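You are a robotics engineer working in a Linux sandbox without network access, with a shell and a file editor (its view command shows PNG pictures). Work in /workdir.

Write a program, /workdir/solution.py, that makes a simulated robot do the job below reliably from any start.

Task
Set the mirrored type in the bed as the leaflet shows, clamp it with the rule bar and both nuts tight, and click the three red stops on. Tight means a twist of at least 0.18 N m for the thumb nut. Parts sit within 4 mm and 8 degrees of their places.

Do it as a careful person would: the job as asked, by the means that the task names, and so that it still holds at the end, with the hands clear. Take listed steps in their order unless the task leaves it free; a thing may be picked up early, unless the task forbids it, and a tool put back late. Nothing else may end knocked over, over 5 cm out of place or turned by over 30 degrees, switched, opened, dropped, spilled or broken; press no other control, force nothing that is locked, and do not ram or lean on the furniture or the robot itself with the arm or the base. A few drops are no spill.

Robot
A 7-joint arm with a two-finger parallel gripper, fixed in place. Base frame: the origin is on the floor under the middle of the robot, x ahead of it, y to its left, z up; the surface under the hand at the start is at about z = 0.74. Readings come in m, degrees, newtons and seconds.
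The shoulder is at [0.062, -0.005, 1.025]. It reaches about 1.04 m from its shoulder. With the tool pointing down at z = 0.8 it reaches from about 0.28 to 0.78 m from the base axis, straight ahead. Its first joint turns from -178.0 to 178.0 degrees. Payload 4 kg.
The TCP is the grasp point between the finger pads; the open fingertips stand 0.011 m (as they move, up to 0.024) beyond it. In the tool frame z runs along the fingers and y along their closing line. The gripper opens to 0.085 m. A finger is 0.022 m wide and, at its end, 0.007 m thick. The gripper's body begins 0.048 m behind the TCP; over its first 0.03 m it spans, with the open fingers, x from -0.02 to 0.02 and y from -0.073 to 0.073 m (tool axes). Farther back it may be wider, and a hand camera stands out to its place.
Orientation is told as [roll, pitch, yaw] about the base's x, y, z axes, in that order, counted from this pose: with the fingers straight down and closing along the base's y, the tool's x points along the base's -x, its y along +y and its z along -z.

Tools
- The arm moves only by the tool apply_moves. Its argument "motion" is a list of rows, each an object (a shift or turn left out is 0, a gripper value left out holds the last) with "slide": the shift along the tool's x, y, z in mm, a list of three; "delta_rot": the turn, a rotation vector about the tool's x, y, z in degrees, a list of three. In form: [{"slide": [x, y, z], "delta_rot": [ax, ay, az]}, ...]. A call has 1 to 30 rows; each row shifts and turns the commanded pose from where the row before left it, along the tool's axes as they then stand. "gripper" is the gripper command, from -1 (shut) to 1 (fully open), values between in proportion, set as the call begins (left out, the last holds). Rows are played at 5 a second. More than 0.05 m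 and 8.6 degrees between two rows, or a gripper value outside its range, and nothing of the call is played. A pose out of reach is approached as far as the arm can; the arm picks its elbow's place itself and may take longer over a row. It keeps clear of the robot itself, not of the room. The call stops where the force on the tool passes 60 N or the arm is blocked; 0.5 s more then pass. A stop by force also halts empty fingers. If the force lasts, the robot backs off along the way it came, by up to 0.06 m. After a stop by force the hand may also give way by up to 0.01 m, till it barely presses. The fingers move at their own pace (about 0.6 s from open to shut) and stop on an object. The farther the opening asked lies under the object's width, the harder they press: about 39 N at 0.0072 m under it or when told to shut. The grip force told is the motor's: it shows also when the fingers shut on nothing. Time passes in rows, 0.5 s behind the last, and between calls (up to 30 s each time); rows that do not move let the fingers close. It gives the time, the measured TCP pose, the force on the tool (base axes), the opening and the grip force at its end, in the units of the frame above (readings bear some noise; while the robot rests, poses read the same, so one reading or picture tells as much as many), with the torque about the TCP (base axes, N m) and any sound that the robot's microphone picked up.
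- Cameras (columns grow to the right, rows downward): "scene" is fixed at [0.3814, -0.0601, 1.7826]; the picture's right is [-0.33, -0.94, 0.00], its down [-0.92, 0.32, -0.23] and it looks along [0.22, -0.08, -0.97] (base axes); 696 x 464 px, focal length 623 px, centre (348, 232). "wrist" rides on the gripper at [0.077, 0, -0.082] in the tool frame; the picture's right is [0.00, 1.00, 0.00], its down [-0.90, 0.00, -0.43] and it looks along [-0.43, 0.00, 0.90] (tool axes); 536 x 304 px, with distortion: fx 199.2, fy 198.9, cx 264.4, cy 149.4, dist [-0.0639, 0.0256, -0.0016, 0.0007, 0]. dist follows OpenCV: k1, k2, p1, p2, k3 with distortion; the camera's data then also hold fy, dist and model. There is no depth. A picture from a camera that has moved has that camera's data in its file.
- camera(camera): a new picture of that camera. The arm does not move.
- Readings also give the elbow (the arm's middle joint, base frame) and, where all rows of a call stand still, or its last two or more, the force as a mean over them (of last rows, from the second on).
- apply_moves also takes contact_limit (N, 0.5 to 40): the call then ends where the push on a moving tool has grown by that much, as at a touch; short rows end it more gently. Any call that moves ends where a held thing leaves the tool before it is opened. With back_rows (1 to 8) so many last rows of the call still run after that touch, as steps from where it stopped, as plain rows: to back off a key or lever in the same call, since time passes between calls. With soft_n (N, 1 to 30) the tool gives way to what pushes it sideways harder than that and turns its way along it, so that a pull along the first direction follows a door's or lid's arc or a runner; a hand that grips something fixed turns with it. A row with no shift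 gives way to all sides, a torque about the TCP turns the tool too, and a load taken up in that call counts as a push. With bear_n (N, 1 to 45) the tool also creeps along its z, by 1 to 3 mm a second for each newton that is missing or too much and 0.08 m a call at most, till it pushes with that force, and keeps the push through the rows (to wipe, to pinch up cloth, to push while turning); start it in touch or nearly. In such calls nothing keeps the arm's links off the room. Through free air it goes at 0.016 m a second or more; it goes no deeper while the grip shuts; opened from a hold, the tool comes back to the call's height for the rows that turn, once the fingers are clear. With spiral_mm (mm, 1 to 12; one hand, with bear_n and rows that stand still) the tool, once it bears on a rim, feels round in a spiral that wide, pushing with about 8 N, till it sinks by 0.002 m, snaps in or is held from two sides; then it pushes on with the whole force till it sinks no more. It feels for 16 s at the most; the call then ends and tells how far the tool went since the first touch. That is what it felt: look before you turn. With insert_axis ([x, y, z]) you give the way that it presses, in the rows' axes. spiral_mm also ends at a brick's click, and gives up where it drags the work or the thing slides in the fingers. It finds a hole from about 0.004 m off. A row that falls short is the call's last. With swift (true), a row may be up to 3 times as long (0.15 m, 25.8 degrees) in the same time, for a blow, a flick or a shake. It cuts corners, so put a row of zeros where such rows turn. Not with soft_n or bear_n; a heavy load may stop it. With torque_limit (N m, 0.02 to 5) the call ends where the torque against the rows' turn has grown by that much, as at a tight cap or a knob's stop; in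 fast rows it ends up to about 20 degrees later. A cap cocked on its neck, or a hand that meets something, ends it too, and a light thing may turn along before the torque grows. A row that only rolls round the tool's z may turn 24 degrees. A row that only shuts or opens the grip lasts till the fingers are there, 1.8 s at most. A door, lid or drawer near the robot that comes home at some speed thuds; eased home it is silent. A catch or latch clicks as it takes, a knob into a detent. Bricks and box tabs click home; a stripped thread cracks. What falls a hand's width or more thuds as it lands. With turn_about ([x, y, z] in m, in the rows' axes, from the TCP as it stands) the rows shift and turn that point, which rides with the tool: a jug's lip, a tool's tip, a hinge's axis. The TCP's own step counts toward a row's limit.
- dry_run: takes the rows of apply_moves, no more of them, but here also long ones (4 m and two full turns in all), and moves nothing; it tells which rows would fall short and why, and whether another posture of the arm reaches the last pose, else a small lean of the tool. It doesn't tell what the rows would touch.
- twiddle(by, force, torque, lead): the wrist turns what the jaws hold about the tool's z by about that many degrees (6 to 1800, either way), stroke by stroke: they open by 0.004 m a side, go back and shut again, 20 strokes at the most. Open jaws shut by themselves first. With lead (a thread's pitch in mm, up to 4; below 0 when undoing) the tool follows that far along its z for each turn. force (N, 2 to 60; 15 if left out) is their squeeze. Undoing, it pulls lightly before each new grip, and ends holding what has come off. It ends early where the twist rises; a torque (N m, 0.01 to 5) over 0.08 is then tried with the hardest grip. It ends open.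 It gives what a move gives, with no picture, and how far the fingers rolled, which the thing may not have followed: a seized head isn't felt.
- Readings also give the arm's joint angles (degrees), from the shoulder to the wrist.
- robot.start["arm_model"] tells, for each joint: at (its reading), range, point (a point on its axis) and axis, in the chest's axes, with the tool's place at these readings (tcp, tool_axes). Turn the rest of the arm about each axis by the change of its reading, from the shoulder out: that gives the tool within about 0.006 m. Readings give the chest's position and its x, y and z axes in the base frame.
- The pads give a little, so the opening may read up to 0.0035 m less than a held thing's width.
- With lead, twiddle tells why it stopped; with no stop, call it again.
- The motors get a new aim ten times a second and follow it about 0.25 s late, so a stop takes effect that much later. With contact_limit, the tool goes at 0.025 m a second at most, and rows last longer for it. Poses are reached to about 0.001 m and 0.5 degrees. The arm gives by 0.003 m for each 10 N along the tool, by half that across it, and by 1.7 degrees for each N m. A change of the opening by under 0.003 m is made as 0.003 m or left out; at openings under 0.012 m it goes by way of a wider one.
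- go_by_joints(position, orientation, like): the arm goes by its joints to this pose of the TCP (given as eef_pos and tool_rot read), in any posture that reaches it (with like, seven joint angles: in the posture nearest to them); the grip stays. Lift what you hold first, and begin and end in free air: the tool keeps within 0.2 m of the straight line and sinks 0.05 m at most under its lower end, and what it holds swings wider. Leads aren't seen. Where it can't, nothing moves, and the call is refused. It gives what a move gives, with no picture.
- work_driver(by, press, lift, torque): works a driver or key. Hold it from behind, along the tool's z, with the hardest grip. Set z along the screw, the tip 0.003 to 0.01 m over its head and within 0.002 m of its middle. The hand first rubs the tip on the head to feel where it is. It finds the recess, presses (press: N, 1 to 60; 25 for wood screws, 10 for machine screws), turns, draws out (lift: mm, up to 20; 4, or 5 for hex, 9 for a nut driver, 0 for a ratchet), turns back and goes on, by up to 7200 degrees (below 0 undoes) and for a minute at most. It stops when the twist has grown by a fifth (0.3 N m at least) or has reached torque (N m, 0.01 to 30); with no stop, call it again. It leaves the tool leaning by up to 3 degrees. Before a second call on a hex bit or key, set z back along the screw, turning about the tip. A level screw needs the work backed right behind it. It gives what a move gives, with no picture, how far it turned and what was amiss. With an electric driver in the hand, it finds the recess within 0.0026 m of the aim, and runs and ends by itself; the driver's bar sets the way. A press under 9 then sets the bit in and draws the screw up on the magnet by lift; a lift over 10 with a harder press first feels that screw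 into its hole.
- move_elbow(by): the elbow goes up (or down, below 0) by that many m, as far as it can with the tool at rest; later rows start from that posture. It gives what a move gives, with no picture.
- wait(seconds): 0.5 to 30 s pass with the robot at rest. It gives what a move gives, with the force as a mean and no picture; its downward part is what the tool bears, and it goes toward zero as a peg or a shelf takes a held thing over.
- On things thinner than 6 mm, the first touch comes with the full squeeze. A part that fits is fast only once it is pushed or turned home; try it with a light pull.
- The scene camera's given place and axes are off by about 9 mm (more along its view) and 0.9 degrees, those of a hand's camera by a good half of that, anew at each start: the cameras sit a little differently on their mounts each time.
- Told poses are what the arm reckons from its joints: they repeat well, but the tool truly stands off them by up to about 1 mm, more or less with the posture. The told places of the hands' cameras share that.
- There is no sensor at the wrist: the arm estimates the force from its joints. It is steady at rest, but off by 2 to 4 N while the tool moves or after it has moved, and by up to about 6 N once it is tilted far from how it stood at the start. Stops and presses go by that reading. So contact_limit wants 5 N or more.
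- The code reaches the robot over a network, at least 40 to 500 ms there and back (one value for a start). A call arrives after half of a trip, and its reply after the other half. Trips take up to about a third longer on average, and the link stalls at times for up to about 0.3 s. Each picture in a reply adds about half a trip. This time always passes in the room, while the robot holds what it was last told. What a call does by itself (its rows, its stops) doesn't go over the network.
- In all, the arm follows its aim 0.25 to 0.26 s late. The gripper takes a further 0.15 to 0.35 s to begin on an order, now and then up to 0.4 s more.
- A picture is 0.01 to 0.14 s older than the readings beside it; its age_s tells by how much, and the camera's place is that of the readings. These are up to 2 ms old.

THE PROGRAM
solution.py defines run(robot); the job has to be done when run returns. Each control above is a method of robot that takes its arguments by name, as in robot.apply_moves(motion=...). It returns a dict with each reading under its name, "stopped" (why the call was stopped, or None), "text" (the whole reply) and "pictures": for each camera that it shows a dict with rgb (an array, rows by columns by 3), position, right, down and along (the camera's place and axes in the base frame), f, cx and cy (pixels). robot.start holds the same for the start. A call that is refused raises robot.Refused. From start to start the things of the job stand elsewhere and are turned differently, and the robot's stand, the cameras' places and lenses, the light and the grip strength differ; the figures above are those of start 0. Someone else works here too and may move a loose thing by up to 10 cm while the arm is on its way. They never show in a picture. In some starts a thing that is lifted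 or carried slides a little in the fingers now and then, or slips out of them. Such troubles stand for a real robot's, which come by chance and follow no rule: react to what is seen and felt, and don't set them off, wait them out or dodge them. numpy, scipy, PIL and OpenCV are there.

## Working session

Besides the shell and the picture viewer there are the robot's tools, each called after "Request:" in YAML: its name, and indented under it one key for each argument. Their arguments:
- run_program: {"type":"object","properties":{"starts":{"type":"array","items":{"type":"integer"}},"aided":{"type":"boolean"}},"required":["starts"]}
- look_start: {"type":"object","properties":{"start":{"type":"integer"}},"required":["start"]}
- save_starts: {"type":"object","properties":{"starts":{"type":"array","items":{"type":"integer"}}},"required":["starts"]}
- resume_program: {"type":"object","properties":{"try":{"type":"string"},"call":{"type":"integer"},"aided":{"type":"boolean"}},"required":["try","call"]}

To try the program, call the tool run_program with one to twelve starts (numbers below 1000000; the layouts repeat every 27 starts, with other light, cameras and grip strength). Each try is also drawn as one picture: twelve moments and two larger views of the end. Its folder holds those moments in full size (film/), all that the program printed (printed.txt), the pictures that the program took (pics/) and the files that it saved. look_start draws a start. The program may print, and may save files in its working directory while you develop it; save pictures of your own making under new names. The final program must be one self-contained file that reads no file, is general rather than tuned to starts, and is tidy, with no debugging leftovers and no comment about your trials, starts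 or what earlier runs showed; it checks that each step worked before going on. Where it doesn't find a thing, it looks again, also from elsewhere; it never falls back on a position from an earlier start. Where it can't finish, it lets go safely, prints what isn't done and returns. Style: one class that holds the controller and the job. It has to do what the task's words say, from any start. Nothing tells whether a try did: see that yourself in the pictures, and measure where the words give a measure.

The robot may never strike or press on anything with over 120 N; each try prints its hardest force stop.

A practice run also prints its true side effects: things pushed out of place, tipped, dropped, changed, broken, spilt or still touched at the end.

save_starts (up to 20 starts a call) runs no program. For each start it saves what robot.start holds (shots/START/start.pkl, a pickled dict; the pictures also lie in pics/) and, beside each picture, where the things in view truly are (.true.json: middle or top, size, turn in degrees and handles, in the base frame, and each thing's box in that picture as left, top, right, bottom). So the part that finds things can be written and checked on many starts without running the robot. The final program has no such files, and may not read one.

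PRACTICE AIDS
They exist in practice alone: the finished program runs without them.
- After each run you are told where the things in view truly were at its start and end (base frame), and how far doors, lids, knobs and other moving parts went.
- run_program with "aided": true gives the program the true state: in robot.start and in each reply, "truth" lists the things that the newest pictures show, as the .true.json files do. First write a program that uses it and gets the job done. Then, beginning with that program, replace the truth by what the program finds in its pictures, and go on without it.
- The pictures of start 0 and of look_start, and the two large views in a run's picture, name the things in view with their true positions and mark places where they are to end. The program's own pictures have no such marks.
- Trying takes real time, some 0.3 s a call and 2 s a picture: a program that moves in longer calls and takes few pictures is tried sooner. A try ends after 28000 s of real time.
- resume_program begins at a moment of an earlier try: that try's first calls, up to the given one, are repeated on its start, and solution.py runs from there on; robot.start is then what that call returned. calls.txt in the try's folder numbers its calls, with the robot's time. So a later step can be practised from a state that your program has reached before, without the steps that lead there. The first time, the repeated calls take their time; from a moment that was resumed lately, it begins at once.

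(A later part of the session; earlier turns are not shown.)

```bash
cd /workdir/dev/src; cat a_shapes.py b_vision.py
```

```text
"""Sets mirrored type in its bed, clamps it with the rule bar and two nuts, and clicks three stops on.

Things are found by fitting their edges to pictures of the hand camera, which is first calibrated
on the bed. Lengths are in mm, angles in degrees, and poses are 4 x 4 matrices in the base frame.
"""
import itertools
import re
from types import SimpleNamespace as Record

import cv2
import numpy as np
from numpy.lib.stride_tricks import sliding_window_view
from scipy.ndimage import gaussian_filter1d
from scipy.spatial.transform import Rotation

X, Y, Z = np.eye(3)


# ------------------------------------------------------------------------------------------ poses

def frame(rotation=np.eye(3), place=(0, 0, 0)):
    rotation, place = np.asarray(rotation, float), np.asarray(place, float)
    pose = np.zeros(np.broadcast_shapes(rotation.shape[:-2], place.shape[:-1]) + (4, 4))
    pose[..., :3, :3], pose[..., :3, 3], pose[..., 3, 3] = rotation, place, 1
    return pose


def shift(x=0.0, y=0.0, z=0.0):
    return frame(place=np.stack(np.broadcast_arrays(x, y, z), -1))


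def turn(axis, angle):
    vector = np.radians(np.asarray(angle, float))[..., None] * axis
    return frame(Rotation.from_rotvec(vector.reshape(-1, 3)).as_matrix().reshape(vector.shape + (3,)))


def inverse(pose):
    back = np.swapaxes(pose[..., :3, :3], -1, -2)
    return frame(back, -(back @ pose[..., :3, 3:])[..., 0])


def carried(pose, points):
    return points @ np.swapaxes(pose[..., :3, :3], -1, -2) + pose[..., None, :3, 3]


def step_of(pose):
    """The pose as a shift and a rotation vector."""
    return np.r_[pose[:3, 3], Rotation.from_matrix(pose[:3, :3]).as_rotvec(degrees=True)]


def pose_of(step):
    return frame(Rotation.from_rotvec(step[3:], degrees=True).as_matrix(), step[:3])


def between(start, end, share):
    """Goes the given share of the way along a straight line, turning evenly."""
    return start @ pose_of(step_of(inverse(start) @ end) * share)


def lean(direction):
    return np.degrees(np.arccos(np.clip(direction[..., 2], -1, 1)))


def bearing(direction):
    return np.degrees(np.arctan2(direction[..., 1], direction[..., 0]))


def wrapped(angle):
    return (angle + 180) % 360 - 180


def grid(*axes):
    return [values.ravel() for values in np.meshgrid(*axes, indexing="ij")]


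DOWN = turn(Y, 180)


# ----------------------------------------------------------------------------------------- shapes
# A shape has edges, to be seen, and boxes, to be kept clear of. An edge is a table row: a point,
# its direction, the normals of its two faces, the rule that says when it shows, whether it is
# brighter (1) or darker (-1) outside, and whether it is a mark that tells the thing or its way round.

AT, ALONG, FACE, WALL, RULE, SIGN, MARK = slice(0, 3), slice(3, 6), slice(6, 9), slice(9, 12), 12, 13, 14
EITHER, BOTH, OUTLINE, BRINK = range(4)


def arc(a, b, first, last, count, x=0.0):
    angle = np.radians(np.linspace(first, last, count))
    return np.c_[x + a * np.cos(angle), b * np.sin(angle)]


def circle(radius, count=36):
    return arc(radius, radius, 0, 360, count + 1)[:-1]


def oblong(length, width, corner=0.0):
    middles = np.array([[1, 1], [-1, 1], [-1, -1], [1, -1]]) * [length / 2 - corner, width / 2 - corner]
    return np.vstack([middle + arc(corner, corner, 90 * k, 90 * k + 90, 7 if corner else 1)
                      for k, middle in enumerate(middles)])


def mirrored(half):
    return np.vstack([half, np.array(half)[::-1] * [-1, 1]])


def rim(outline, z, rule, spacing, sign=0, face=1, wall=1, mark=0):
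    """Edges round a level outline that runs anticlockwise."""
    outline = np.asarray(outline, float)
    sides = np.roll(outline, -1, 0) - outline
    lengths = np.linalg.norm(sides, axis=1)
    ends = np.cumsum(lengths)
    count = max(round(ends[-1] / spacing), 6)
    way = (np.arange(count) + 0.5) * ends[-1] / count
    side = np.searchsorted(ends, way)
    along = sides[side] / lengths[side, None]
    edges = np.zeros((count, 15))
    edges[:, AT] = np.c_[outline[side] + along * (way - ends[side] + lengths[side])[:, None], np.full(count, z)]
    edges[:, ALONG], edges[:, FACE] = np.c_[along, np.zeros(count)], face * Z
    edges[:, WALL] = wall * np.cross(edges[:, ALONG], Z)
    edges[:, RULE:] = rule, sign, mark
    return edges


def seams(outline, low, high, rule, count, mark=0):
    """Upright edges at the corners of an outline."""
    sides = np.c_[np.roll(outline, -1, 0) - outline, np.zeros(len(outline))]
    walls = np.cross(sides / np.linalg.norm(sides, axis=1)[:, None], Z)
    heights = low + (high - low) * (np.arange(count) + 0.5) / count
    return np.array([[*corner, z, *Z, *walls[k - 1], *walls[k], rule, 0, mark]
                     for k, corner in enumerate(outline) for z in heights])


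def post(radius, height, spacing, mark=0):
    """Edges of a round post that stands on something."""
    return np.vstack([rim(circle(radius), height, EITHER, spacing, mark=mark),
                      rim(circle(radius), 0, BOTH, spacing, mark=mark),
                      seams(circle(radius), 0, height, OUTLINE, round(height / spacing), mark)])


def placed(edges, x, y):
    return edges + np.r_[x, y, np.zeros(13)]


def box(length, width, low, high, x=0.0, y=0.0):
    return [[x - length / 2, y - width / 2, low], [x + length / 2, y + width / 2, high]]


def corners(boxes):
    picks = np.array(list(itertools.product((0, 1), repeat=3)))
    return boxes[:, picks, np.arange(3)].reshape(-1, 3)


def shape(kind, edges, boxes, spins=(0,), **more):
    """Spins are the turns about its own z after which the shape looks the same."""
    boxes = np.array(boxes, float)
    points = corners(boxes)
    return Record(kind=kind, edges=np.vstack(edges), boxes=boxes, corners=points, spins=turn(Z, spins),
                  middle=(points.min(0) + points.max(0)) / 2, **more)


def pinch(width, length, low, high, axes=frame()):
    """Two opposite faces that the jaws can take: so far apart along y, so long and between these heights."""
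    return Record(width=width, half=np.array([length, 0, high - low]) / 2, pose=axes @ shift(z=(low + high) / 2))


def slanted_pinch(lower, upper, slant):
    """Two long edges, given by their y and z, that the jaws can take at a slant."""
    (_, near, height), (_, far, _) = carried(turn(X, -slant), np.array([(0, *lower), (0, *upper)]))
    return pinch(far - near, 20, height - 1.5, height + 1.5, turn(X, slant) @ shift(y=(near + far) / 2))


def block_shape(width, strokes, two_way):
    foot, body = oblong(width, 42), oblong(width, 32)
    ledge, groove = rim(foot, 6, EITHER, 3), rim(body, 6, BOTH, 3)
    edges = [rim(body, 21, EITHER, 3), seams(body, 6, 21, EITHER, 5), seams(foot, 0, 6, EITHER, 2),
             rim(foot, 0, EITHER, 3, face=-1), ledge[abs(ledge[:, 1]) > 16], groove[abs(groove[:, 3]) > 0.5]]
    for stroke in strokes:
        edges += [rim(stroke, 23, BRINK, 2, sign=1, mark=1), rim(stroke, 21, BOTH, 2, sign=1, mark=1)]
    return shape("block", edges, [box(width, 42, 0, 6), box(width, 32, 6, 21)], (0, 180) if two_way else (0,),
                 width=width,
                 pinches=[pinch(32, width, 6, 21), pinch(42, width, 0, 6), pinch(width, 32, 0, 21, turn(Z, 90))],
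                 rests=[frame(), turn(Y, 90), turn(Y, -90), turn(X, 108.4), turn(X, -108.4), turn(Y, 180)])


# Each block's width, its face as seen from above, and whether it looks the same after a half turn.
HALF_N = np.array([(-11, -13.3), (-6.2, -13.3), (6.8, 6.5), (6.8, -13.3), (11, -13.3)])
BLOCKS = {
    "N": block_shape(25.8, [np.vstack([HALF_N, -HALF_N])], True),
    "I": block_shape(12.8, [mirrored([(4.6, -13.3), (4.6, -10.9), (2.2, -10.9), (2.2, 10.9), (4.6, 10.9),
                                      (4.6, 13.3)])], True),
    "G": block_shape(24.0, [np.vstack([arc(10.1, 13.4, -180, 151, 23), arc(5.7, 8.9, 133, -155, 16),
                                       [(-0.3, -3.4), (-0.3, 0.9), (-10.1, 0.9)]])], False),
    "H": block_shape(25.0, [mirrored([(6.2, -2.2), (6.2, -13.3), (10.6, -13.3), (10.6, 13.3), (6.2, 13.3),
                                      (6.2, 2.2)])], True),
    "T": block_shape(21.8, [mirrored([(2.3, -13.4), (2.3, 8.9), (9.2, 8.9), (9.2, 13.4)])], False),
    "star": block_shape(15.9, [np.roll(circle(1, 10), 1, 1)[::-1] * ([[2.7], [6.3]] * 5)], False),
    "O": block_shape(27.0, [arc(11.7, 13.4, 0, 345, 24), arc(7.2, 8.9, 345, 0, 24)], True),
    "W": block_shape(34.0, [np.vstack([[(0, 2.2)], mirrored([(4.2, -13.3), (8.2, -13.3), (15, 13.3), (10.9, 13.3),
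                                                             (6.1, -6), (1, 13.3)])])], False),
    "L": block_shape(19.0, [[(-7.7, -13.4), (7.7, -13.4), (7.7, 13.4), (3.2, 13.4), (3.2, -9), (-7.7, -9)]], False),
    "moon": block_shape(13.9, [np.vstack([arc(10.4, 10.8, -90, 90, 13, -5), arc(4.8, 7.7, 90, -90, 9, -5)])], False),
}

# The forme as the leaflet shows it, in the bed's frame: each row is set from the +x end of its pocket.
ROWS = {36: ("N", "I", "G", "H", "T"), -36: ("star", "O", "W", "L", "moon")}
POCKET, POCKET_DEPTH = (112.0, 42.8), 4.0
STUDS, STUD_HEIGHT = ((92, 0), (-92, 0)), 18.0
PINS, PIN_HEIGHT = ((-78, 55), (-36, -72), (36, -72)), 8.5
BED_THICKNESS, BOARD_THICKNESS, BAR_SEAT, BAR_THICKNESS, NUT_HEIGHT, STOP_HEIGHT = 12.0, 9.0, 2.0, 5.0, 10.6, 20.5
THREAD, PITCH = 5.6, 1.0
SNUG, TIGHT, FIRM = 0.2, 0.28, 0.36

BED_RIM = shape("bed", [rim(oblong(230, 170, 8), 0, EITHER, 6, sign=-1)], [box(230, 170, -BED_THICKNESS, 0)])
BED = shape(
    "bed",
    [BED_RIM.edges]
    + [rim(oblong(*POCKET) + (0, y), z, BOTH, 5, sign=sign, wall=-1)
       for y in ROWS for z, sign in ((0, 1), (-POCKET_DEPTH, -1))]
    + [placed(post(3, STUD_HEIGHT - 1, 3), *stud) for stud in STUDS]
    + [placed(post(2.9, PIN_HEIGHT, 2, mark=1), *pin) for pin in PINS],
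    [box(230, 170, -BED_THICKNESS, 0)] + [box(6, 6, 0, STUD_HEIGHT, *stud) for stud in STUDS]
    + [box(6, 6, 0, PIN_HEIGHT, *pin) for pin in PINS])
BOARD = shape(
    "board", [rim(oblong(270, 640), 0, EITHER, 10, sign=1)],
    [box(270, 640, -BOARD_THICKNESS, 0)] + [box(46, 9, 0, 8, 108, y) for y in (-50, 50)])
LEAFLET = shape("leaflet", [rim(oblong(297, 420) + (148.5, 0), 0, EITHER, 10, sign=-1)], [box(297, 420, -8, 0, 148.5)])
LEAFLET_FOOT = shape("leaflet", [LEAFLET.edges[LEAFLET.edges[:, 0] < 60]], [box(60, 420, -8, 0, 30)])
LEAFLET_LEAN = 60
BAR = shape(
    "bar",
    [rim(oblong(214, 38, 8), BAR_THICKNESS, EITHER, 4), rim(oblong(214, 38, 8), 0, BOTH, 8),
     rim(oblong(100, 5), 17, EITHER, 4, mark=1), rim(oblong(100, 5), BAR_THICKNESS, BOTH, 8),
     seams(oblong(100, 5), BAR_THICKNESS, 17, EITHER, 3)]
    + [placed(rim(circle(3.3), BAR_THICKNESS, BRINK, 1.5, wall=0, mark=1), *stud) for stud in STUDS],
    [box(214, 38, 0, BAR_THICKNESS), box(100, 5, BAR_THICKNESS, 17)], (0, 180),
    pinches=[pinch(5, 20, BAR_THICKNESS, 17), pinch(38, 20, 0, BAR_THICKNESS)]
    + [slanted_pinch((-19, 0), (2.5, 17), slant) for slant in (22, 28, 34)],
    rests=[frame(), turn(X, 20), turn(X, -20)])
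NUT = shape(
    "nut",
    [rim(circle(12.5), NUT_HEIGHT, EITHER, 2), rim(circle(12.5), 0, EITHER, 2, face=-1),
     seams(circle(12.5), 0, NUT_HEIGHT, OUTLINE, 5), rim(circle(3), NUT_HEIGHT, BRINK, 1.5, sign=1, wall=0, mark=1)],
    [box(25, 25, 0, NUT_HEIGHT)], range(0, 180, 15), pinches=[pinch(25, 12, 0, NUT_HEIGHT)],
    rests=[frame(), turn(Y, 90)])
STOP = shape(
    "stop",
    [rim(circle(6.9), STOP_HEIGHT, EITHER, 1.5), rim(circle(6.9), 0, EITHER, 1.5, face=-1),
     seams(circle(6.9), 0, STOP_HEIGHT, OUTLINE, 12)],
    [box(13.8, 13.8, 0, STOP_HEIGHT)], range(0, 180, 15),
    pinches=[pinch(13.8, 8, 0, STOP_HEIGHT), pinch(STOP_HEIGHT, 8, -4, 4, shift(z=STOP_HEIGHT / 2) @ turn(X, 90))],
    rests=[frame(), turn(Y, 90), turn(Y, -90)])


def middle_of(form, pose):
    return carried(pose, form.middle[None])[..., 0, :]


def laid(form, turns, x, y, level):
    """The turned shape with its middle over a spot and its lowest point on a level."""
    poses = turns @ shift(*-form.middle)
    return shift(x, y, level - carried(poses, form.corners)[..., 2].min(-1)) @ poses


# ------------------------------------------------------------------------------------------- hand

FULL_OPENING = 85.0
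MOUNT = frame(Rotation.from_matrix([[0, -0.9026, -0.4305], [1, 0, 0], [0, -0.4305, 0.9026]]).as_matrix(),
              (76.7, 0, -82.1))


def fingertip(opening):
    """How far the fingertips stand beyond the TCP; they swing on links."""
    return np.sqrt(57.5 ** 2 - (opening / 2 - 5.7) ** 2) - 33.3


def hand_boxes(opening):
    """Boxes in the tool frame: the two pads first, then the rest of the fingers, the hand and the wrist."""
    tip, half = fingertip(opening), opening / 2
    finger = [(22, 0, 7, tip - 38, tip), (16, 7, 12, tip - 38, tip - 6), (39, 0, 31, tip - 64, tip - 36)]
    boxes = [box(width, outer - inner, low, high, y=side * (half + (inner + outer) / 2))
             for width, inner, outer, low, high in finger for side in (1, -1)]
    return np.array(boxes + [box(42, 2 * max(half + 31, 66), -100, -52), box(76, 80, -145, -68),
                             box(24, 44, -140, -85, -50), box(94, 94, -350, -140), box(50, 96, -185, -135, 60),
                             box(40, 32, -125, -64, 78), box(30, 20, -130, -85, 50)])


def solids(pose, boxes):
    """Boxes as the poses of their middles and their half sizes."""
    return pose[..., None, :, :] @ frame(place=boxes.mean(1)), (boxes[:, 1] - boxes[:, 0]) / 2


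def gaps(first, second):
    """The least gap between each of the first solids and all of the second, by separating axes."""
    (a, a_half), (b, b_half) = first, second
    relative = inverse(a)[..., None, :, :] @ b
    axes, offset = relative[..., :3, :3], relative[..., :3, 3]
    size, a_half = abs(axes), a_half[:, None]
    gap = np.maximum((abs(offset) - a_half - (size * b_half[:, None]).sum(-1)).max(-1),
                     (abs((axes * offset[..., None]).sum(-2)) - b_half - (size * a_half[..., None]).sum(-2)).max(-1))
    for i, j in itertools.product(range(3), repeat=2):
        i1, i2, j1, j2 = (i + 1) % 3, (i + 2) % 3, (j + 1) % 3, (j + 2) % 3
        across = (abs(offset[..., i2] * axes[..., i1, j] - offset[..., i1] * axes[..., i2, j])
                  - a_half[..., i1] * size[..., i2, j] - a_half[..., i2] * size[..., i1, j]
                  - b_half[:, j1] * size[..., i, j2] - b_half[:, j2] * size[..., i, j1])
        sine = np.sqrt(np.maximum(1 - size[..., i, j] ** 2, 0))
        gap = np.where(sine > 0.05, np.maximum(gap, across / np.maximum(sine, 0.05)), gap)
    return gap.min(-1)


def grasps(form, straight):
    """Ways to hold a shape, all or those from straight above: tool poses in its frame, widths and costs."""
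    ways = []
    if straight:
        pitch, flip, aside, depth = grid([0], (0, 180), np.arange(-9, 10), (2, 3, 4, 5))
    else:
        pitch, flip, aside, depth = grid(np.arange(0, 360, 15), (0, 180), (-8, -4, 0, 4, 8), (-2, 1, 2.5, 4, 7, 10))
    for faces in form.pinches[:1 if straight else None]:
        tools = turn(Y, pitch) @ DOWN @ turn(Z, flip) @ shift(aside, 0, depth - fingertip(faces.width))
        spots = carried(inverse(tools), np.transpose(grid(np.linspace(-1, 1, 9), [0], np.linspace(-1, 1, 9))) * faces.half)
        cover = ((abs(spots[..., 0]) < 11) & (spots[..., 2] < fingertip(faces.width))).mean(1)
        clear = gaps(solids(faces.pose @ tools, hand_boxes(faces.width + 4)), solids(frame(), form.boxes)).min(1) > 1.5
        cost = 3 * (1 - cover) + 0.04 * abs(aside) - 0.02 * depth + 6 / min(faces.half[::2]) ** 2
        good = clear & (cover > 0.3)
        ways.append(Record(poses=faces.pose @ tools[good], width=faces.width, costs=cost[good]))
    return ways


# --------------------------------------------------------------------------------------- pictures
# A view is a picture with the lens's data and the pose and opening of the hand that took it.

def pixels(view, points):
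    """Where points of the camera's frame show in the picture."""
    k1, k2, p1, p2 = view.dist[:4]
    depth = np.maximum(points[..., 2], 1e-3)
    x, y = points[..., 0] / depth, points[..., 1] / depth
    r2 = np.minimum(x * x + y * y, 4)
    radial = 1 + k1 * r2 + k2 * r2 * r2
    return np.stack([x * radial + 2 * p1 * x * y + p2 * (r2 + 2 * x * x),
                     y * radial + 2 * p2 * x * y + p1 * (r2 + 2 * y * y)], -1) * view.focal + view.centre


def sampled(image, at, how=cv2.INTER_LINEAR):
    return cv2.remap(image, np.clip(at, -1e4, 1e4).astype(np.float32), None, how, borderMode=cv2.BORDER_REPLICATE)


def inside(view, at, margin=3):
    return ((at > margin) & (at < np.array(view.rgb.shape[1::-1]) - 1 - margin)).all(-1)


def hidden(points, eye, boxes):
    """Whether boxes stand between points and an eye."""
    ray = (eye[..., None, :] - points)[..., None, :]
    ray = np.where(abs(ray) < 1e-6, 1e-6, ray)
    one, other = (boxes[:, 0] + 0.2 - points[:, None]) / ray, (boxes[:, 1] - 0.2 - points[:, None]) / ray
    return (np.maximum(np.minimum(one, other).max(-1), 0) < np.minimum(np.maximum(one, other).min(-1), 1)).any(-1)


def showing(form, eye):
    """Which edges of a shape show from an eye, or from each of several, given in the shape's frame."""
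    edges = form.edges
    face, wall = [eye @ edges[:, side].T > (edges[:, side] * edges[:, AT]).sum(1) for side in (FACE, WALL)]
    shows = np.choose(edges[:, RULE].astype(int), [face | wall, face & wall, face ^ wall, face & ~wall])
    return shows & ~hidden(edges[:, AT], eye, form.boxes) if form.kind in ("block", "bar") else shows


def nearest_edges(view, at, normal, sign, reach):
    """Looks along each normal for a step in colour; gives its offset in pixels and its contrast."""
    offsets = np.arange(-reach - 2, reach + 2.01, 0.5)
    line = at[:, None] + offsets[:, None] * normal[:, None]
    across = normal[:, None, ::-1] * (1, -1)
    profile = sum(sampled(view.rgb, line + k * across, cv2.INTER_CUBIC) for k in (-1, 0, 1)) / 3
    slope = 2 * gaussian_filter1d(profile, 1.2, axis=1, order=1)
    size = np.sqrt((slope ** 2).mean(2))
    strength = np.where(slope[..., :2].sum(2) * sign[:, None] < 0, 0, size / (profile.mean(2) + 40))
    peak = (size > np.roll(size, 1, 1)) & (size >= np.roll(size, -1, 1)) & (abs(offsets) <= reach)
    best = 1 + (peak * np.sqrt(strength) * np.exp(-0.5 * (offsets / reach) ** 2))[:, 1:-1].argmax(1)
    rows = np.arange(len(at))
    before, top, after = (size[rows, best + k] for k in (-1, 0, 1))
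    fine = 0.25 * (before - after) / np.minimum(before - 2 * top + after, -1e-6)
    return offsets[best] + np.clip(fine, -0.5, 0.5), (peak * strength)[rows, best]


def edge_maps(patch, known):
    """How well a patch has an edge across each of 16 directions: first of any sign, then brighter ahead."""
    smooth = cv2.GaussianBlur(patch, (0, 0), 0.8)
    rows, columns = (cv2.Sobel(smooth, cv2.CV_32F, *order) / 8 for order in ((0, 1), (1, 0)))
    strongest = (rows ** 2 + columns ** 2).argmax(2)[..., None]
    row, column = (np.take_along_axis(slope, strongest, 2)[..., 0] for slope in (rows, columns))
    contrast = np.hypot(row, column) / (smooth.mean(2) + 40)
    weight = known * contrast ** 2 / (contrast ** 2 + 0.04 ** 2)
    cosine = np.cos(np.arctan2(column, row) - np.arange(16, dtype=np.float32)[:, None, None] * np.float32(np.pi / 8))
    maps = np.concatenate([cosine ** 4 - 0.375, 1.2 * (np.maximum(cosine, 0) ** 4 - 0.19 - 0.2 * (cosine < 0))])
    return np.array([cv2.GaussianBlur(layer * weight, (0, 0), 1.2)[::2, ::2] for layer in maps])
```

```bash
cd /workdir/dev/src; cat c_arm.py d_see.py
```

```text
class Typesetter:
    """The controller and the job. A step that can't be done raises RuntimeError."""

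    def __init__(self, robot):
        self.robot = robot
        model = robot.start["arm_model"]
        joints = 1000 * np.array(model["point"])
        self.shoulder = 1000 * np.array(robot.start["chest position"]) + (*joints[0, :2], joints[1, 2])
        self.links = np.linalg.norm(np.diff([*joints[1::2], 1000 * np.array(model["tcp"])], axis=0), axis=1)
        self.limits = np.array(model["range"])
        self.mount = MOUNT
        self.table = 740.0
        self.bed, self.board, self.leaflet = (Record(form=form, pose=None) for form in (BED, BOARD, LEAFLET))
        forms = [*BLOCKS.items(), ("rule bar", BAR), ("first nut", NUT), ("second nut", NUT),
                 ("first stop", STOP), ("second stop", STOP), ("third stop", STOP)]
        self.parts = [Record(name=name, form=form, pose=None, last_seen=None, way_known=False, seat=None)
                      for name, form in forms]
        self.blocks, self.bar, self.nuts, self.stops = self.parts[:10], self.parts[10], self.parts[11:13], self.parts[13:]
        self.held = self.grip = self.held_width = None
        self.untouched = True
        self.note(robot.start)

    # ---------------------------------------------------------------------------------------- arm

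    def note(self, reply):
        """Keeps a reply's readings; tells whether the call ran to its end."""
        self.reply = reply
        self.tool = frame(Rotation.from_euler("xyz", reply["tool_rot"], degrees=True).as_matrix(),
                          1000 * np.array(reply["eef_pos"])) @ DOWN
        self.joints = np.array(reply["joint angles"])
        self.opening = 1000 * reply["grip_width"]
        self.force = np.array(reply["ft_force"])
        return not reply["stopped"]

    def postures(self, tools):
        """The easiest joint angles for each tool pose, and their strain: infinite if there are none."""
        upper, fore, hand = self.links
        swivel = np.radians([0, 15, -15, 30, -30, 45, -45, 60, -60])[:, None, None]
        line = tools[:, :3, 3] - hand * tools[:, :3, 2] - self.shoulder
        span = np.linalg.norm(line, axis=1, keepdims=True)
        line, spare, span = line / span, upper + fore - span[:, 0], np.minimum(span, upper + fore - 1)
        side = np.cross(line, Z) / np.hypot(line[:, :1], line[:, 1:2])
        ahead = (span ** 2 + upper ** 2 - fore ** 2) / (2 * span)
        elbow = ahead * line + np.sqrt(np.maximum(upper ** 2 - ahead ** 2, 0)) * (
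            np.cos(swivel) * np.cross(side, line) + np.sin(swivel) * side)
        q1, q2 = bearing(elbow), lean(elbow / upper)
        arm = (turn(Z, q1) @ turn(Y, q2))[..., :3, :3]
        forearm = ((span * line - elbow)[..., None, :] @ arm)[..., 0, :] / fore
        q3, q4 = -bearing(forearm), lean(forearm)
        arm = arm @ (turn(Z, -q3) @ turn(Y, q4))[..., :3, :3]
        wrist = np.swapaxes(arm, -1, -2) @ (tools @ turn(Z, 180))[:, :3, :3]
        q5, q6, q7 = -bearing(wrist[..., 2]), lean(wrist[..., 2]), -bearing(wrist[..., 2, :] * (-1, 1, 0))
        joints = wrapped(np.concatenate([np.stack([q1, q2, q3, q4, q5 + flip, q6 * way, q7 + flip], -1)
                                         for flip, way in ((0, 1), (180, -1))]))
        room = np.minimum(joints - self.limits[:, 0], self.limits[:, 1] - joints)[..., [0, 1, 2, 4, 5, 6]].min(-1)
        strain = ((np.tile(swivel[..., 0], (2, 1)) / 0.8) ** 2 + (joints[..., 4] / 130) ** 2 + np.exp(-room / 12)
                  + 2 * np.exp(-abs(joints[..., 5]) / 12) + 2 * np.exp(-np.maximum(spare, 0) / 12))
        strain[(room < 5) | (spare < 8) | (joints[..., 3] > self.limits[3, 1] - 5)] = np.inf
        best = strain.argmin(0), np.arange(len(tools))
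        return joints[best], strain[best]

    def tool_at(self, joints):
        pose = frame(place=self.shoulder)
        for k, (link, way) in enumerate(zip(self.links, (1, -1, -1))):
            pose = pose @ turn(Z, way * joints[..., 2 * k]) @ turn(Y, joints[..., 2 * k + 1]) @ shift(z=link)
        return pose @ turn(Z, 180 - joints[..., 6])

    def rows(self, poses, pace):
        """Rows that lead from the tool's pose through the given ones, at most so many mm each."""
        rows, here = [], self.tool
        for pose in poses:
            step = step_of(inverse(here) @ pose)
            count = int(max(np.linalg.norm(step[:3]) / pace, np.linalg.norm(step[3:]) / min(8, pace))) + 1
            for k in range(count):
                row = step_of(inverse(pose_of(step * k / count)) @ pose_of(step * (k + 1) / count))
                rows.append({"slide": row[:3].tolist(), "delta_rot": row[3:].tolist()})
            here = pose
        return rows

    def play(self, rows, **options):
        return all(self.note(self.robot.apply_moves(motion=rows[k:k + 30], **options)) for k in range(0, len(rows), 30))

    def move(self, pose, pace=15, **options):
        return self.play(self.rows([pose], pace) + [{}], **options)

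    def nudge(self, vector, pace=2, **options):
        """Shifts the commanded pose, which under load is not the measured one."""
        return self.move(frame(place=vector) @ self.tool, pace, **options)

    def trim(self, pose, near):
        """Takes up most of what the joints' friction has left of a move through free air."""
        for _ in range(2):
            miss = step_of(inverse(self.tool) @ pose)
            if max(np.linalg.norm(miss[:3]), np.linalg.norm(miss[3:])) > near:
                self.move(between(self.tool, pose, 0.7))

    def set_opening(self, opening):
        self.play([{}], gripper=float(np.clip(2 * opening / FULL_OPENING - 1, -1, 1)))

    # ---------------------------------------------------------------------------------- clearance

    def things(self, but=()):
        return [thing for thing in (self.bed, self.board, self.leaflet, *self.parts)
                if thing.pose is not None and thing is not self.held and not any(thing is other for other in but)]

    def clearance(self, poses, boxes, things):
        """The gaps that boxes, at each of the poses, leave to the table and to the given things."""
        gap = carried(poses, corners(boxes))[..., 2].reshape(len(poses), len(boxes), 8).min(2) - self.table
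        moving, half = solids(poses, boxes)
        extent = (abs(moving[..., :3, :3]) * half[:, None]).sum(-1)
        for thing in things:
            points = carried(thing.pose, thing.form.corners)
            near = ((moving[..., :3, 3] + extent > points.min(0) - 25)
                    & (moving[..., :3, 3] - extent < points.max(0) + 25)).all(-1)
            if near.any():
                first = moving[near], np.broadcast_to(half, extent.shape)[near]
                gap[near] = np.minimum(gap[near], gaps(first, solids(thing.pose, thing.form.boxes)))
        return gap

    def raised(self, tool, spare=0.0):
        """The pose, or one straight above it, where the hand and its load pass over all that lies about."""
        points = corners(hand_boxes(self.opening))
        if self.held:
            points = np.vstack([points, carried(self.grip, self.held.form.corners)])
        return shift(z=max(self.table + 56 + spare - carried(tool, points)[:, 2].min(), 0)) @ tool

    def passes_leaflet(self, poses):
        things = [self.leaflet] if self.leaflet.pose is not None else []
        poses = np.array([between(a, b, share) for a, b in zip(poses, poses[1:]) for share in (0.33, 0.67, 1)])
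        gap = self.clearance(poses, hand_boxes(self.opening), things).min()
        return min(gap, self.clearance(poses @ self.grip, self.held.form.boxes, things).min() if self.held else gap) > 5

    def route(self, goal, posture):
        """Poses that lead over everything to the goal, turning the way that the wrist allows."""
        start, end = self.raised(self.tool), self.raised(goal)
        span = max(abs(posture - self.joints).max() / 20, np.linalg.norm(end[:3, 3] - start[:3, 3]) / 80)
        shares = np.linspace(0, 1, int(span) + 3)[1:-1, None]
        turns = self.tool_at(self.joints + shares * (posture - self.joints))
        if np.linalg.norm(step_of(inverse(start) @ end)[3:]) < 100 and abs(posture - self.joints)[6] < 150:
            turns = np.array([between(start, end, share) for share in shares[:, 0]])
        for detour in (0, 30, 60, 100, 150):
            places = start[:3, 3] + shares * (end - start)[:3, 3]
            places += detour * np.minimum(5 * shares * (1 - shares), 1) * (-1, 0, 0.5)
            poses = [start, *map(self.raised, frame(turns[:, :3, :3], places)), end, goal]
            if self.passes_leaflet(poses):
                return poses
        return None

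    def reaches(self, poses):
        steps = [step_of(inverse(a) @ b) for a, b in zip([self.tool, *poses], poses)]
        try:
            reply = self.robot.dry_run(motion=[{"slide": s[:3].tolist(), "delta_rot": s[3:].tolist()} for s in steps])
        except self.robot.Refused:
            return False
        return "would fall short" not in reply

    def go_by_joints(self, goal):
        """Changes the arm's posture, well above the work, on the way to a pose over the goal."""
        for spare, back in ((60, 0), (100, 40), (150, 100), (220, 160)):
            start, end = (self.raised(shift(-back * (pose[0, 3] > 550)) @ pose, spare) for pose in (self.tool, goal))
            (posture,), (strain,) = self.postures(end[None])
            swing = self.tool_at(self.joints + np.linspace(0, 1, 12)[:, None] * (posture - self.joints))
            swing = frame(place=np.linspace(1, 0, 12)[:, None] * (start - swing[0])[:3, 3]) @ swing
            if strain < np.inf and self.passes_leaflet(swing) and all(
                    self.raised(pose, 20)[2, 3] == pose[2, 3] for pose in swing):
                self.play(self.rows([self.raised(self.tool), start], 25))
                angles = Rotation.from_matrix((end @ DOWN)[:3, :3]).as_euler("xyz", degrees=True)
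                try:
                    return self.note(self.robot.go_by_joints(position=(end[:3, 3] / 1000).tolist(),
                                                             orientation=angles.tolist(), like=posture.tolist()))
                except self.robot.Refused:
                    continue
        return False

    def travel(self, goal, then=()):
        """Goes through free air to the goal, in a posture from which the further poses are in reach."""
        (posture,), (strain,) = self.postures(goal[None])
        if strain == np.inf:
            return False
        for by_joints in (False, True):
            if by_joints and not self.go_by_joints(goal):
                return False
            poses = self.route(goal, posture)
            if poses and self.reaches([*poses, *then]):
                eased = between(goal, poses[-3], min(8 / (np.linalg.norm((goal - poses[-3])[:3, 3]) + 1e-6), 0.3))
                poses = [*poses[:-2], eased, goal] if np.allclose(poses[-2], goal) else poses
                if not self.play(self.rows(poses, 22 if self.held else 40) + [{}]):
                    return False
                if abs(self.joints[2]) > 25 and abs(posture[2]) < 5:
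                    self.note(self.robot.move_elbow(by=0.3))
                self.trim(goal, 2)
                return np.linalg.norm((goal - self.tool)[:3, 3]) < 4
        return False

    # ------------------------------------------------------------------------------------- seeing

    def picture(self):
        data = self.robot.camera(camera="wrist")["pictures"]["wrist"]
        axes = Rotation.from_matrix(np.transpose([data["right"], data["down"], data["along"]])).as_matrix()
        return Record(rgb=data["rgb"].astype(np.float32), tool=frame(axes @ MOUNT[:3, :3].T, self.tool[:3, 3]),
                      opening=self.opening, focal=np.array([data["f"], data.get("fy", data["f"])]),
                      centre=np.array([data["cx"], data["cy"]]), dist=data.get("dist", np.zeros(5)))

    def look_at(self, point, distance, heading, slant=20):
        """Takes a picture of a point, as nearly as the arm can from that distance, heading and slant."""
        turns, slants, scales = grid(np.arange(-180, 180, 15), np.arange(0, 61, 10), (1, 1.25, 1.6, 2.1))
        aim = turn(Z, heading + turns) @ turn(Y, 180 - slants) @ turn(Z, 90) @ shift(z=-distance * scales)
        tools = frame(place=point) @ aim @ turn(X, -8) @ inverse(MOUNT)
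        cost = abs(turns) / 30 + abs(slants - slant) / 15 + 4 * (scales - 1) + self.postures(tools)[1]
        order = [k for k in np.argsort(cost)[:150] if cost[k] < np.inf]
        if order:
            clear = self.clearance(tools[order], hand_boxes(self.opening), self.things()).min(1) > 15
            for tool in [tool for tool in tools[order][clear] if self.raised(tool, -8)[2, 3] == tool[2, 3]][:3]:
                if self.travel(tool):
                    return [self.picture()]
        return []

    def in_sight(self, view, points, margin=3):
        """Where points of the base frame show in a view, and whether they are in it and clear of the hand."""
        at = pixels(view, carried(inverse(view.tool @ self.mount), points))
        fingers = hand_boxes(view.opening)[:8] + np.array([-1, 1])[:, None] * (1, 0, 1)
        seen = inside(view, at, margin)
        seen[seen] = ~hidden(carried(inverse(view.tool), points[seen]), self.mount[:3, 3], fingers)
        return at, seen

    def match(self, form, pose, view, reach, screens=()):
        """Pairs a shape's edges that show in a view with the steps in colour next to them."""
        camera = view.tool @ self.mount
        edges = form.edges[showing(form, (inverse(pose) @ camera)[:3, 3])]
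        points = carried(pose, edges[:, AT])
        at, seen = self.in_sight(view, points)
        for thing in screens:
            back = inverse(thing.pose)
            seen &= ~hidden(carried(back, points), (back @ camera)[:3, 3], thing.form.boxes)
        edges, at = edges[seen], at[seen]
        along = pixels(view, carried(inverse(camera) @ pose, edges[:, AT] + 0.1 * edges[:, ALONG])) - at
        normal = along[:, ::-1] * (-1, 1) / (np.linalg.norm(along, axis=1, keepdims=True) + 1e-9)
        offset, contrast = nearest_edges(view, at, normal, edges[:, SIGN], reach) if len(at) else np.zeros((2, 0))
        return Record(view=view, edges=edges, normal=normal, found=at + offset[:, None] * normal, offset=offset,
                      weight=contrast ** 2 / (contrast ** 2 + 0.03 ** 2))

    def adjust(self, pose, matches, prior, give, scale, with_mount=False):
        """Moves a pose, and on request the camera's mount, so that matched edges fall on their steps."""
        stiffness = np.diag(1 / np.square([*give, 5, 5, 5, 0.6, 0.6, 0.6]))
        for _ in range(4):
            normal = stiffness.copy()
            pull = stiffness @ np.r_[step_of(inverse(prior) @ pose), step_of(inverse(MOUNT) @ self.mount)]
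            for m in matches:
                seen_as = inverse(m.view.tool @ self.mount) @ pose
                points = carried(seen_as, m.edges[:, AT])
                miss = ((pixels(m.view, points) - m.found) * m.normal).sum(1)
                slope = np.c_[m.normal, -(m.normal * points[:, :2]).sum(1) / points[:, 2]]
                slope *= m.view.focal[0] / points[:, 2:]
                own = slope @ seen_as[:3, :3]
                rates = np.c_[own, np.radians(np.cross(m.edges[:, AT], own)),
                              -slope * with_mount, -np.radians(np.cross(points, slope)) * with_mount]
                weight = m.weight / (1 + (miss / scale) ** 2)
                normal += rates.T @ (rates * weight[:, None])
                pull += rates.T @ (weight * miss)
            step = -np.linalg.solve(normal, pull)
            pose = pose @ pose_of(step[:6])
            if with_mount:
                self.mount = self.mount @ pose_of(step[6:])
        return pose

    def judge(self, form, pose, views, screens=()):
        """The shares of a shape's plain edges and of its marks that the views bear out."""
        matches = [self.match(form, pose, view, 2, screens) for view in views]
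        hits = np.concatenate([m.weight * np.exp(-0.5 * (m.offset / 0.8) ** 2) for m in matches])
        marks = np.concatenate([m.edges[:, MARK] for m in matches]) > 0
        return Record(form=form, pose=pose, count=len(hits), share=hits.sum() / (len(hits) + 10),
                      mark_count=marks.sum(), mark_share=hits[marks].sum() / (marks.sum() + 5),
                      proof=(hits - 0.25).sum() / np.sqrt(len(hits) + 10))

    def fit(self, form, pose, views, give=(5, 5, 5, 15, 15, 15), reaches=(4, 3, 2, 1.5), screens=()):
        """Refines a pose; give tells how far it may be off along and about the shape's own axes."""
        prior = pose
        for reach in reaches:
            matches = [self.match(form, pose, view, reach, screens) for view in views]
            pose = self.adjust(pose, matches, prior, give, reach / 3)
        return self.judge(form, pose, views, screens)

    def from_above(self, view, middle, half, size):
        """A view laid onto the level plane through a point; rows run along x and columns along y."""
        x, y = np.meshgrid(*[middle[k] + size * np.arange(-half[k], half[k] + 1) for k in (0, 1)], indexing="ij")
        points = np.dstack([x, y, np.full(x.shape, middle[2])])
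        at = pixels(view, carried(inverse(view.tool @ self.mount), points))
        coarse = self.in_sight(view, points[::4, ::4].reshape(-1, 3))[1].reshape(x[::4, ::4].shape)
        known = cv2.erode(coarse.astype(np.uint8), np.ones((3, 3), np.uint8))
        return sampled(view.rgb, at), cv2.resize(known, x.shape[::-1], interpolation=cv2.INTER_NEAREST)

    def search(self, guesses, views, middle, span, size):
        """Slides each guess, a shape with poses, over a level window; gives each pose's best score and place."""
        steps = np.ceil(np.array(span) / size).astype(int)
        border = int(max(np.linalg.norm(carried(poses, form.corners) - middle, axis=-1).max()
                         for form, poses in guesses) * 1.4 / size) + 2
        totals = [np.zeros((len(poses), *(2 * steps + 1)), np.float32) for _, poses in guesses]
        counts = [np.zeros(len(poses)) for _, poses in guesses]
        for view in views:
            maps = edge_maps(*self.from_above(view, middle, 2 * (steps + border), size / 2))
            windows = sliding_window_view(maps, 2 * steps + 1, axis=(1, 2))
            eye = (view.tool @ self.mount)[:3, 3]
            for (form, poses), total, count in zip(guesses, totals, counts):
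                shows = showing(form, carried(inverse(poses), eye[None])[:, 0])
                rays = [carried(poses, form.edges[:, AT] + k * form.edges[:, ALONG]) - eye for k in (0, 0.1)]
                at, ahead = [(eye - middle + ray * (middle[2] - eye[2]) / ray[..., 2:])[..., :2] for ray in rays]
                layer = np.round((bearing(ahead - at) - np.where(form.edges[:, SIGN] < 0, -90, 90)) / 22.5) % 16
                layer = (layer + 16 * abs(form.edges[:, SIGN])).astype(int)
                cell = np.clip(np.round(at / size).astype(int) + border, 0, 2 * border)
                for k, shown in enumerate(shows):
                    total[k] += windows[layer[k, shown], cell[k, shown, 0], cell[k, shown, 1]].sum(0)
                count += shows.sum(1)
        results = []
        for (form, poses), total, count in zip(guesses, totals, counts):
            flat = total.reshape(len(poses), -1)
            offset = (np.transpose(np.unravel_index(flat.argmax(1), total.shape[1:])) - steps) * size
            results.append((flat.max(1) / np.sqrt(count + 20), shift(*offset.T) @ poses))
        return results
```

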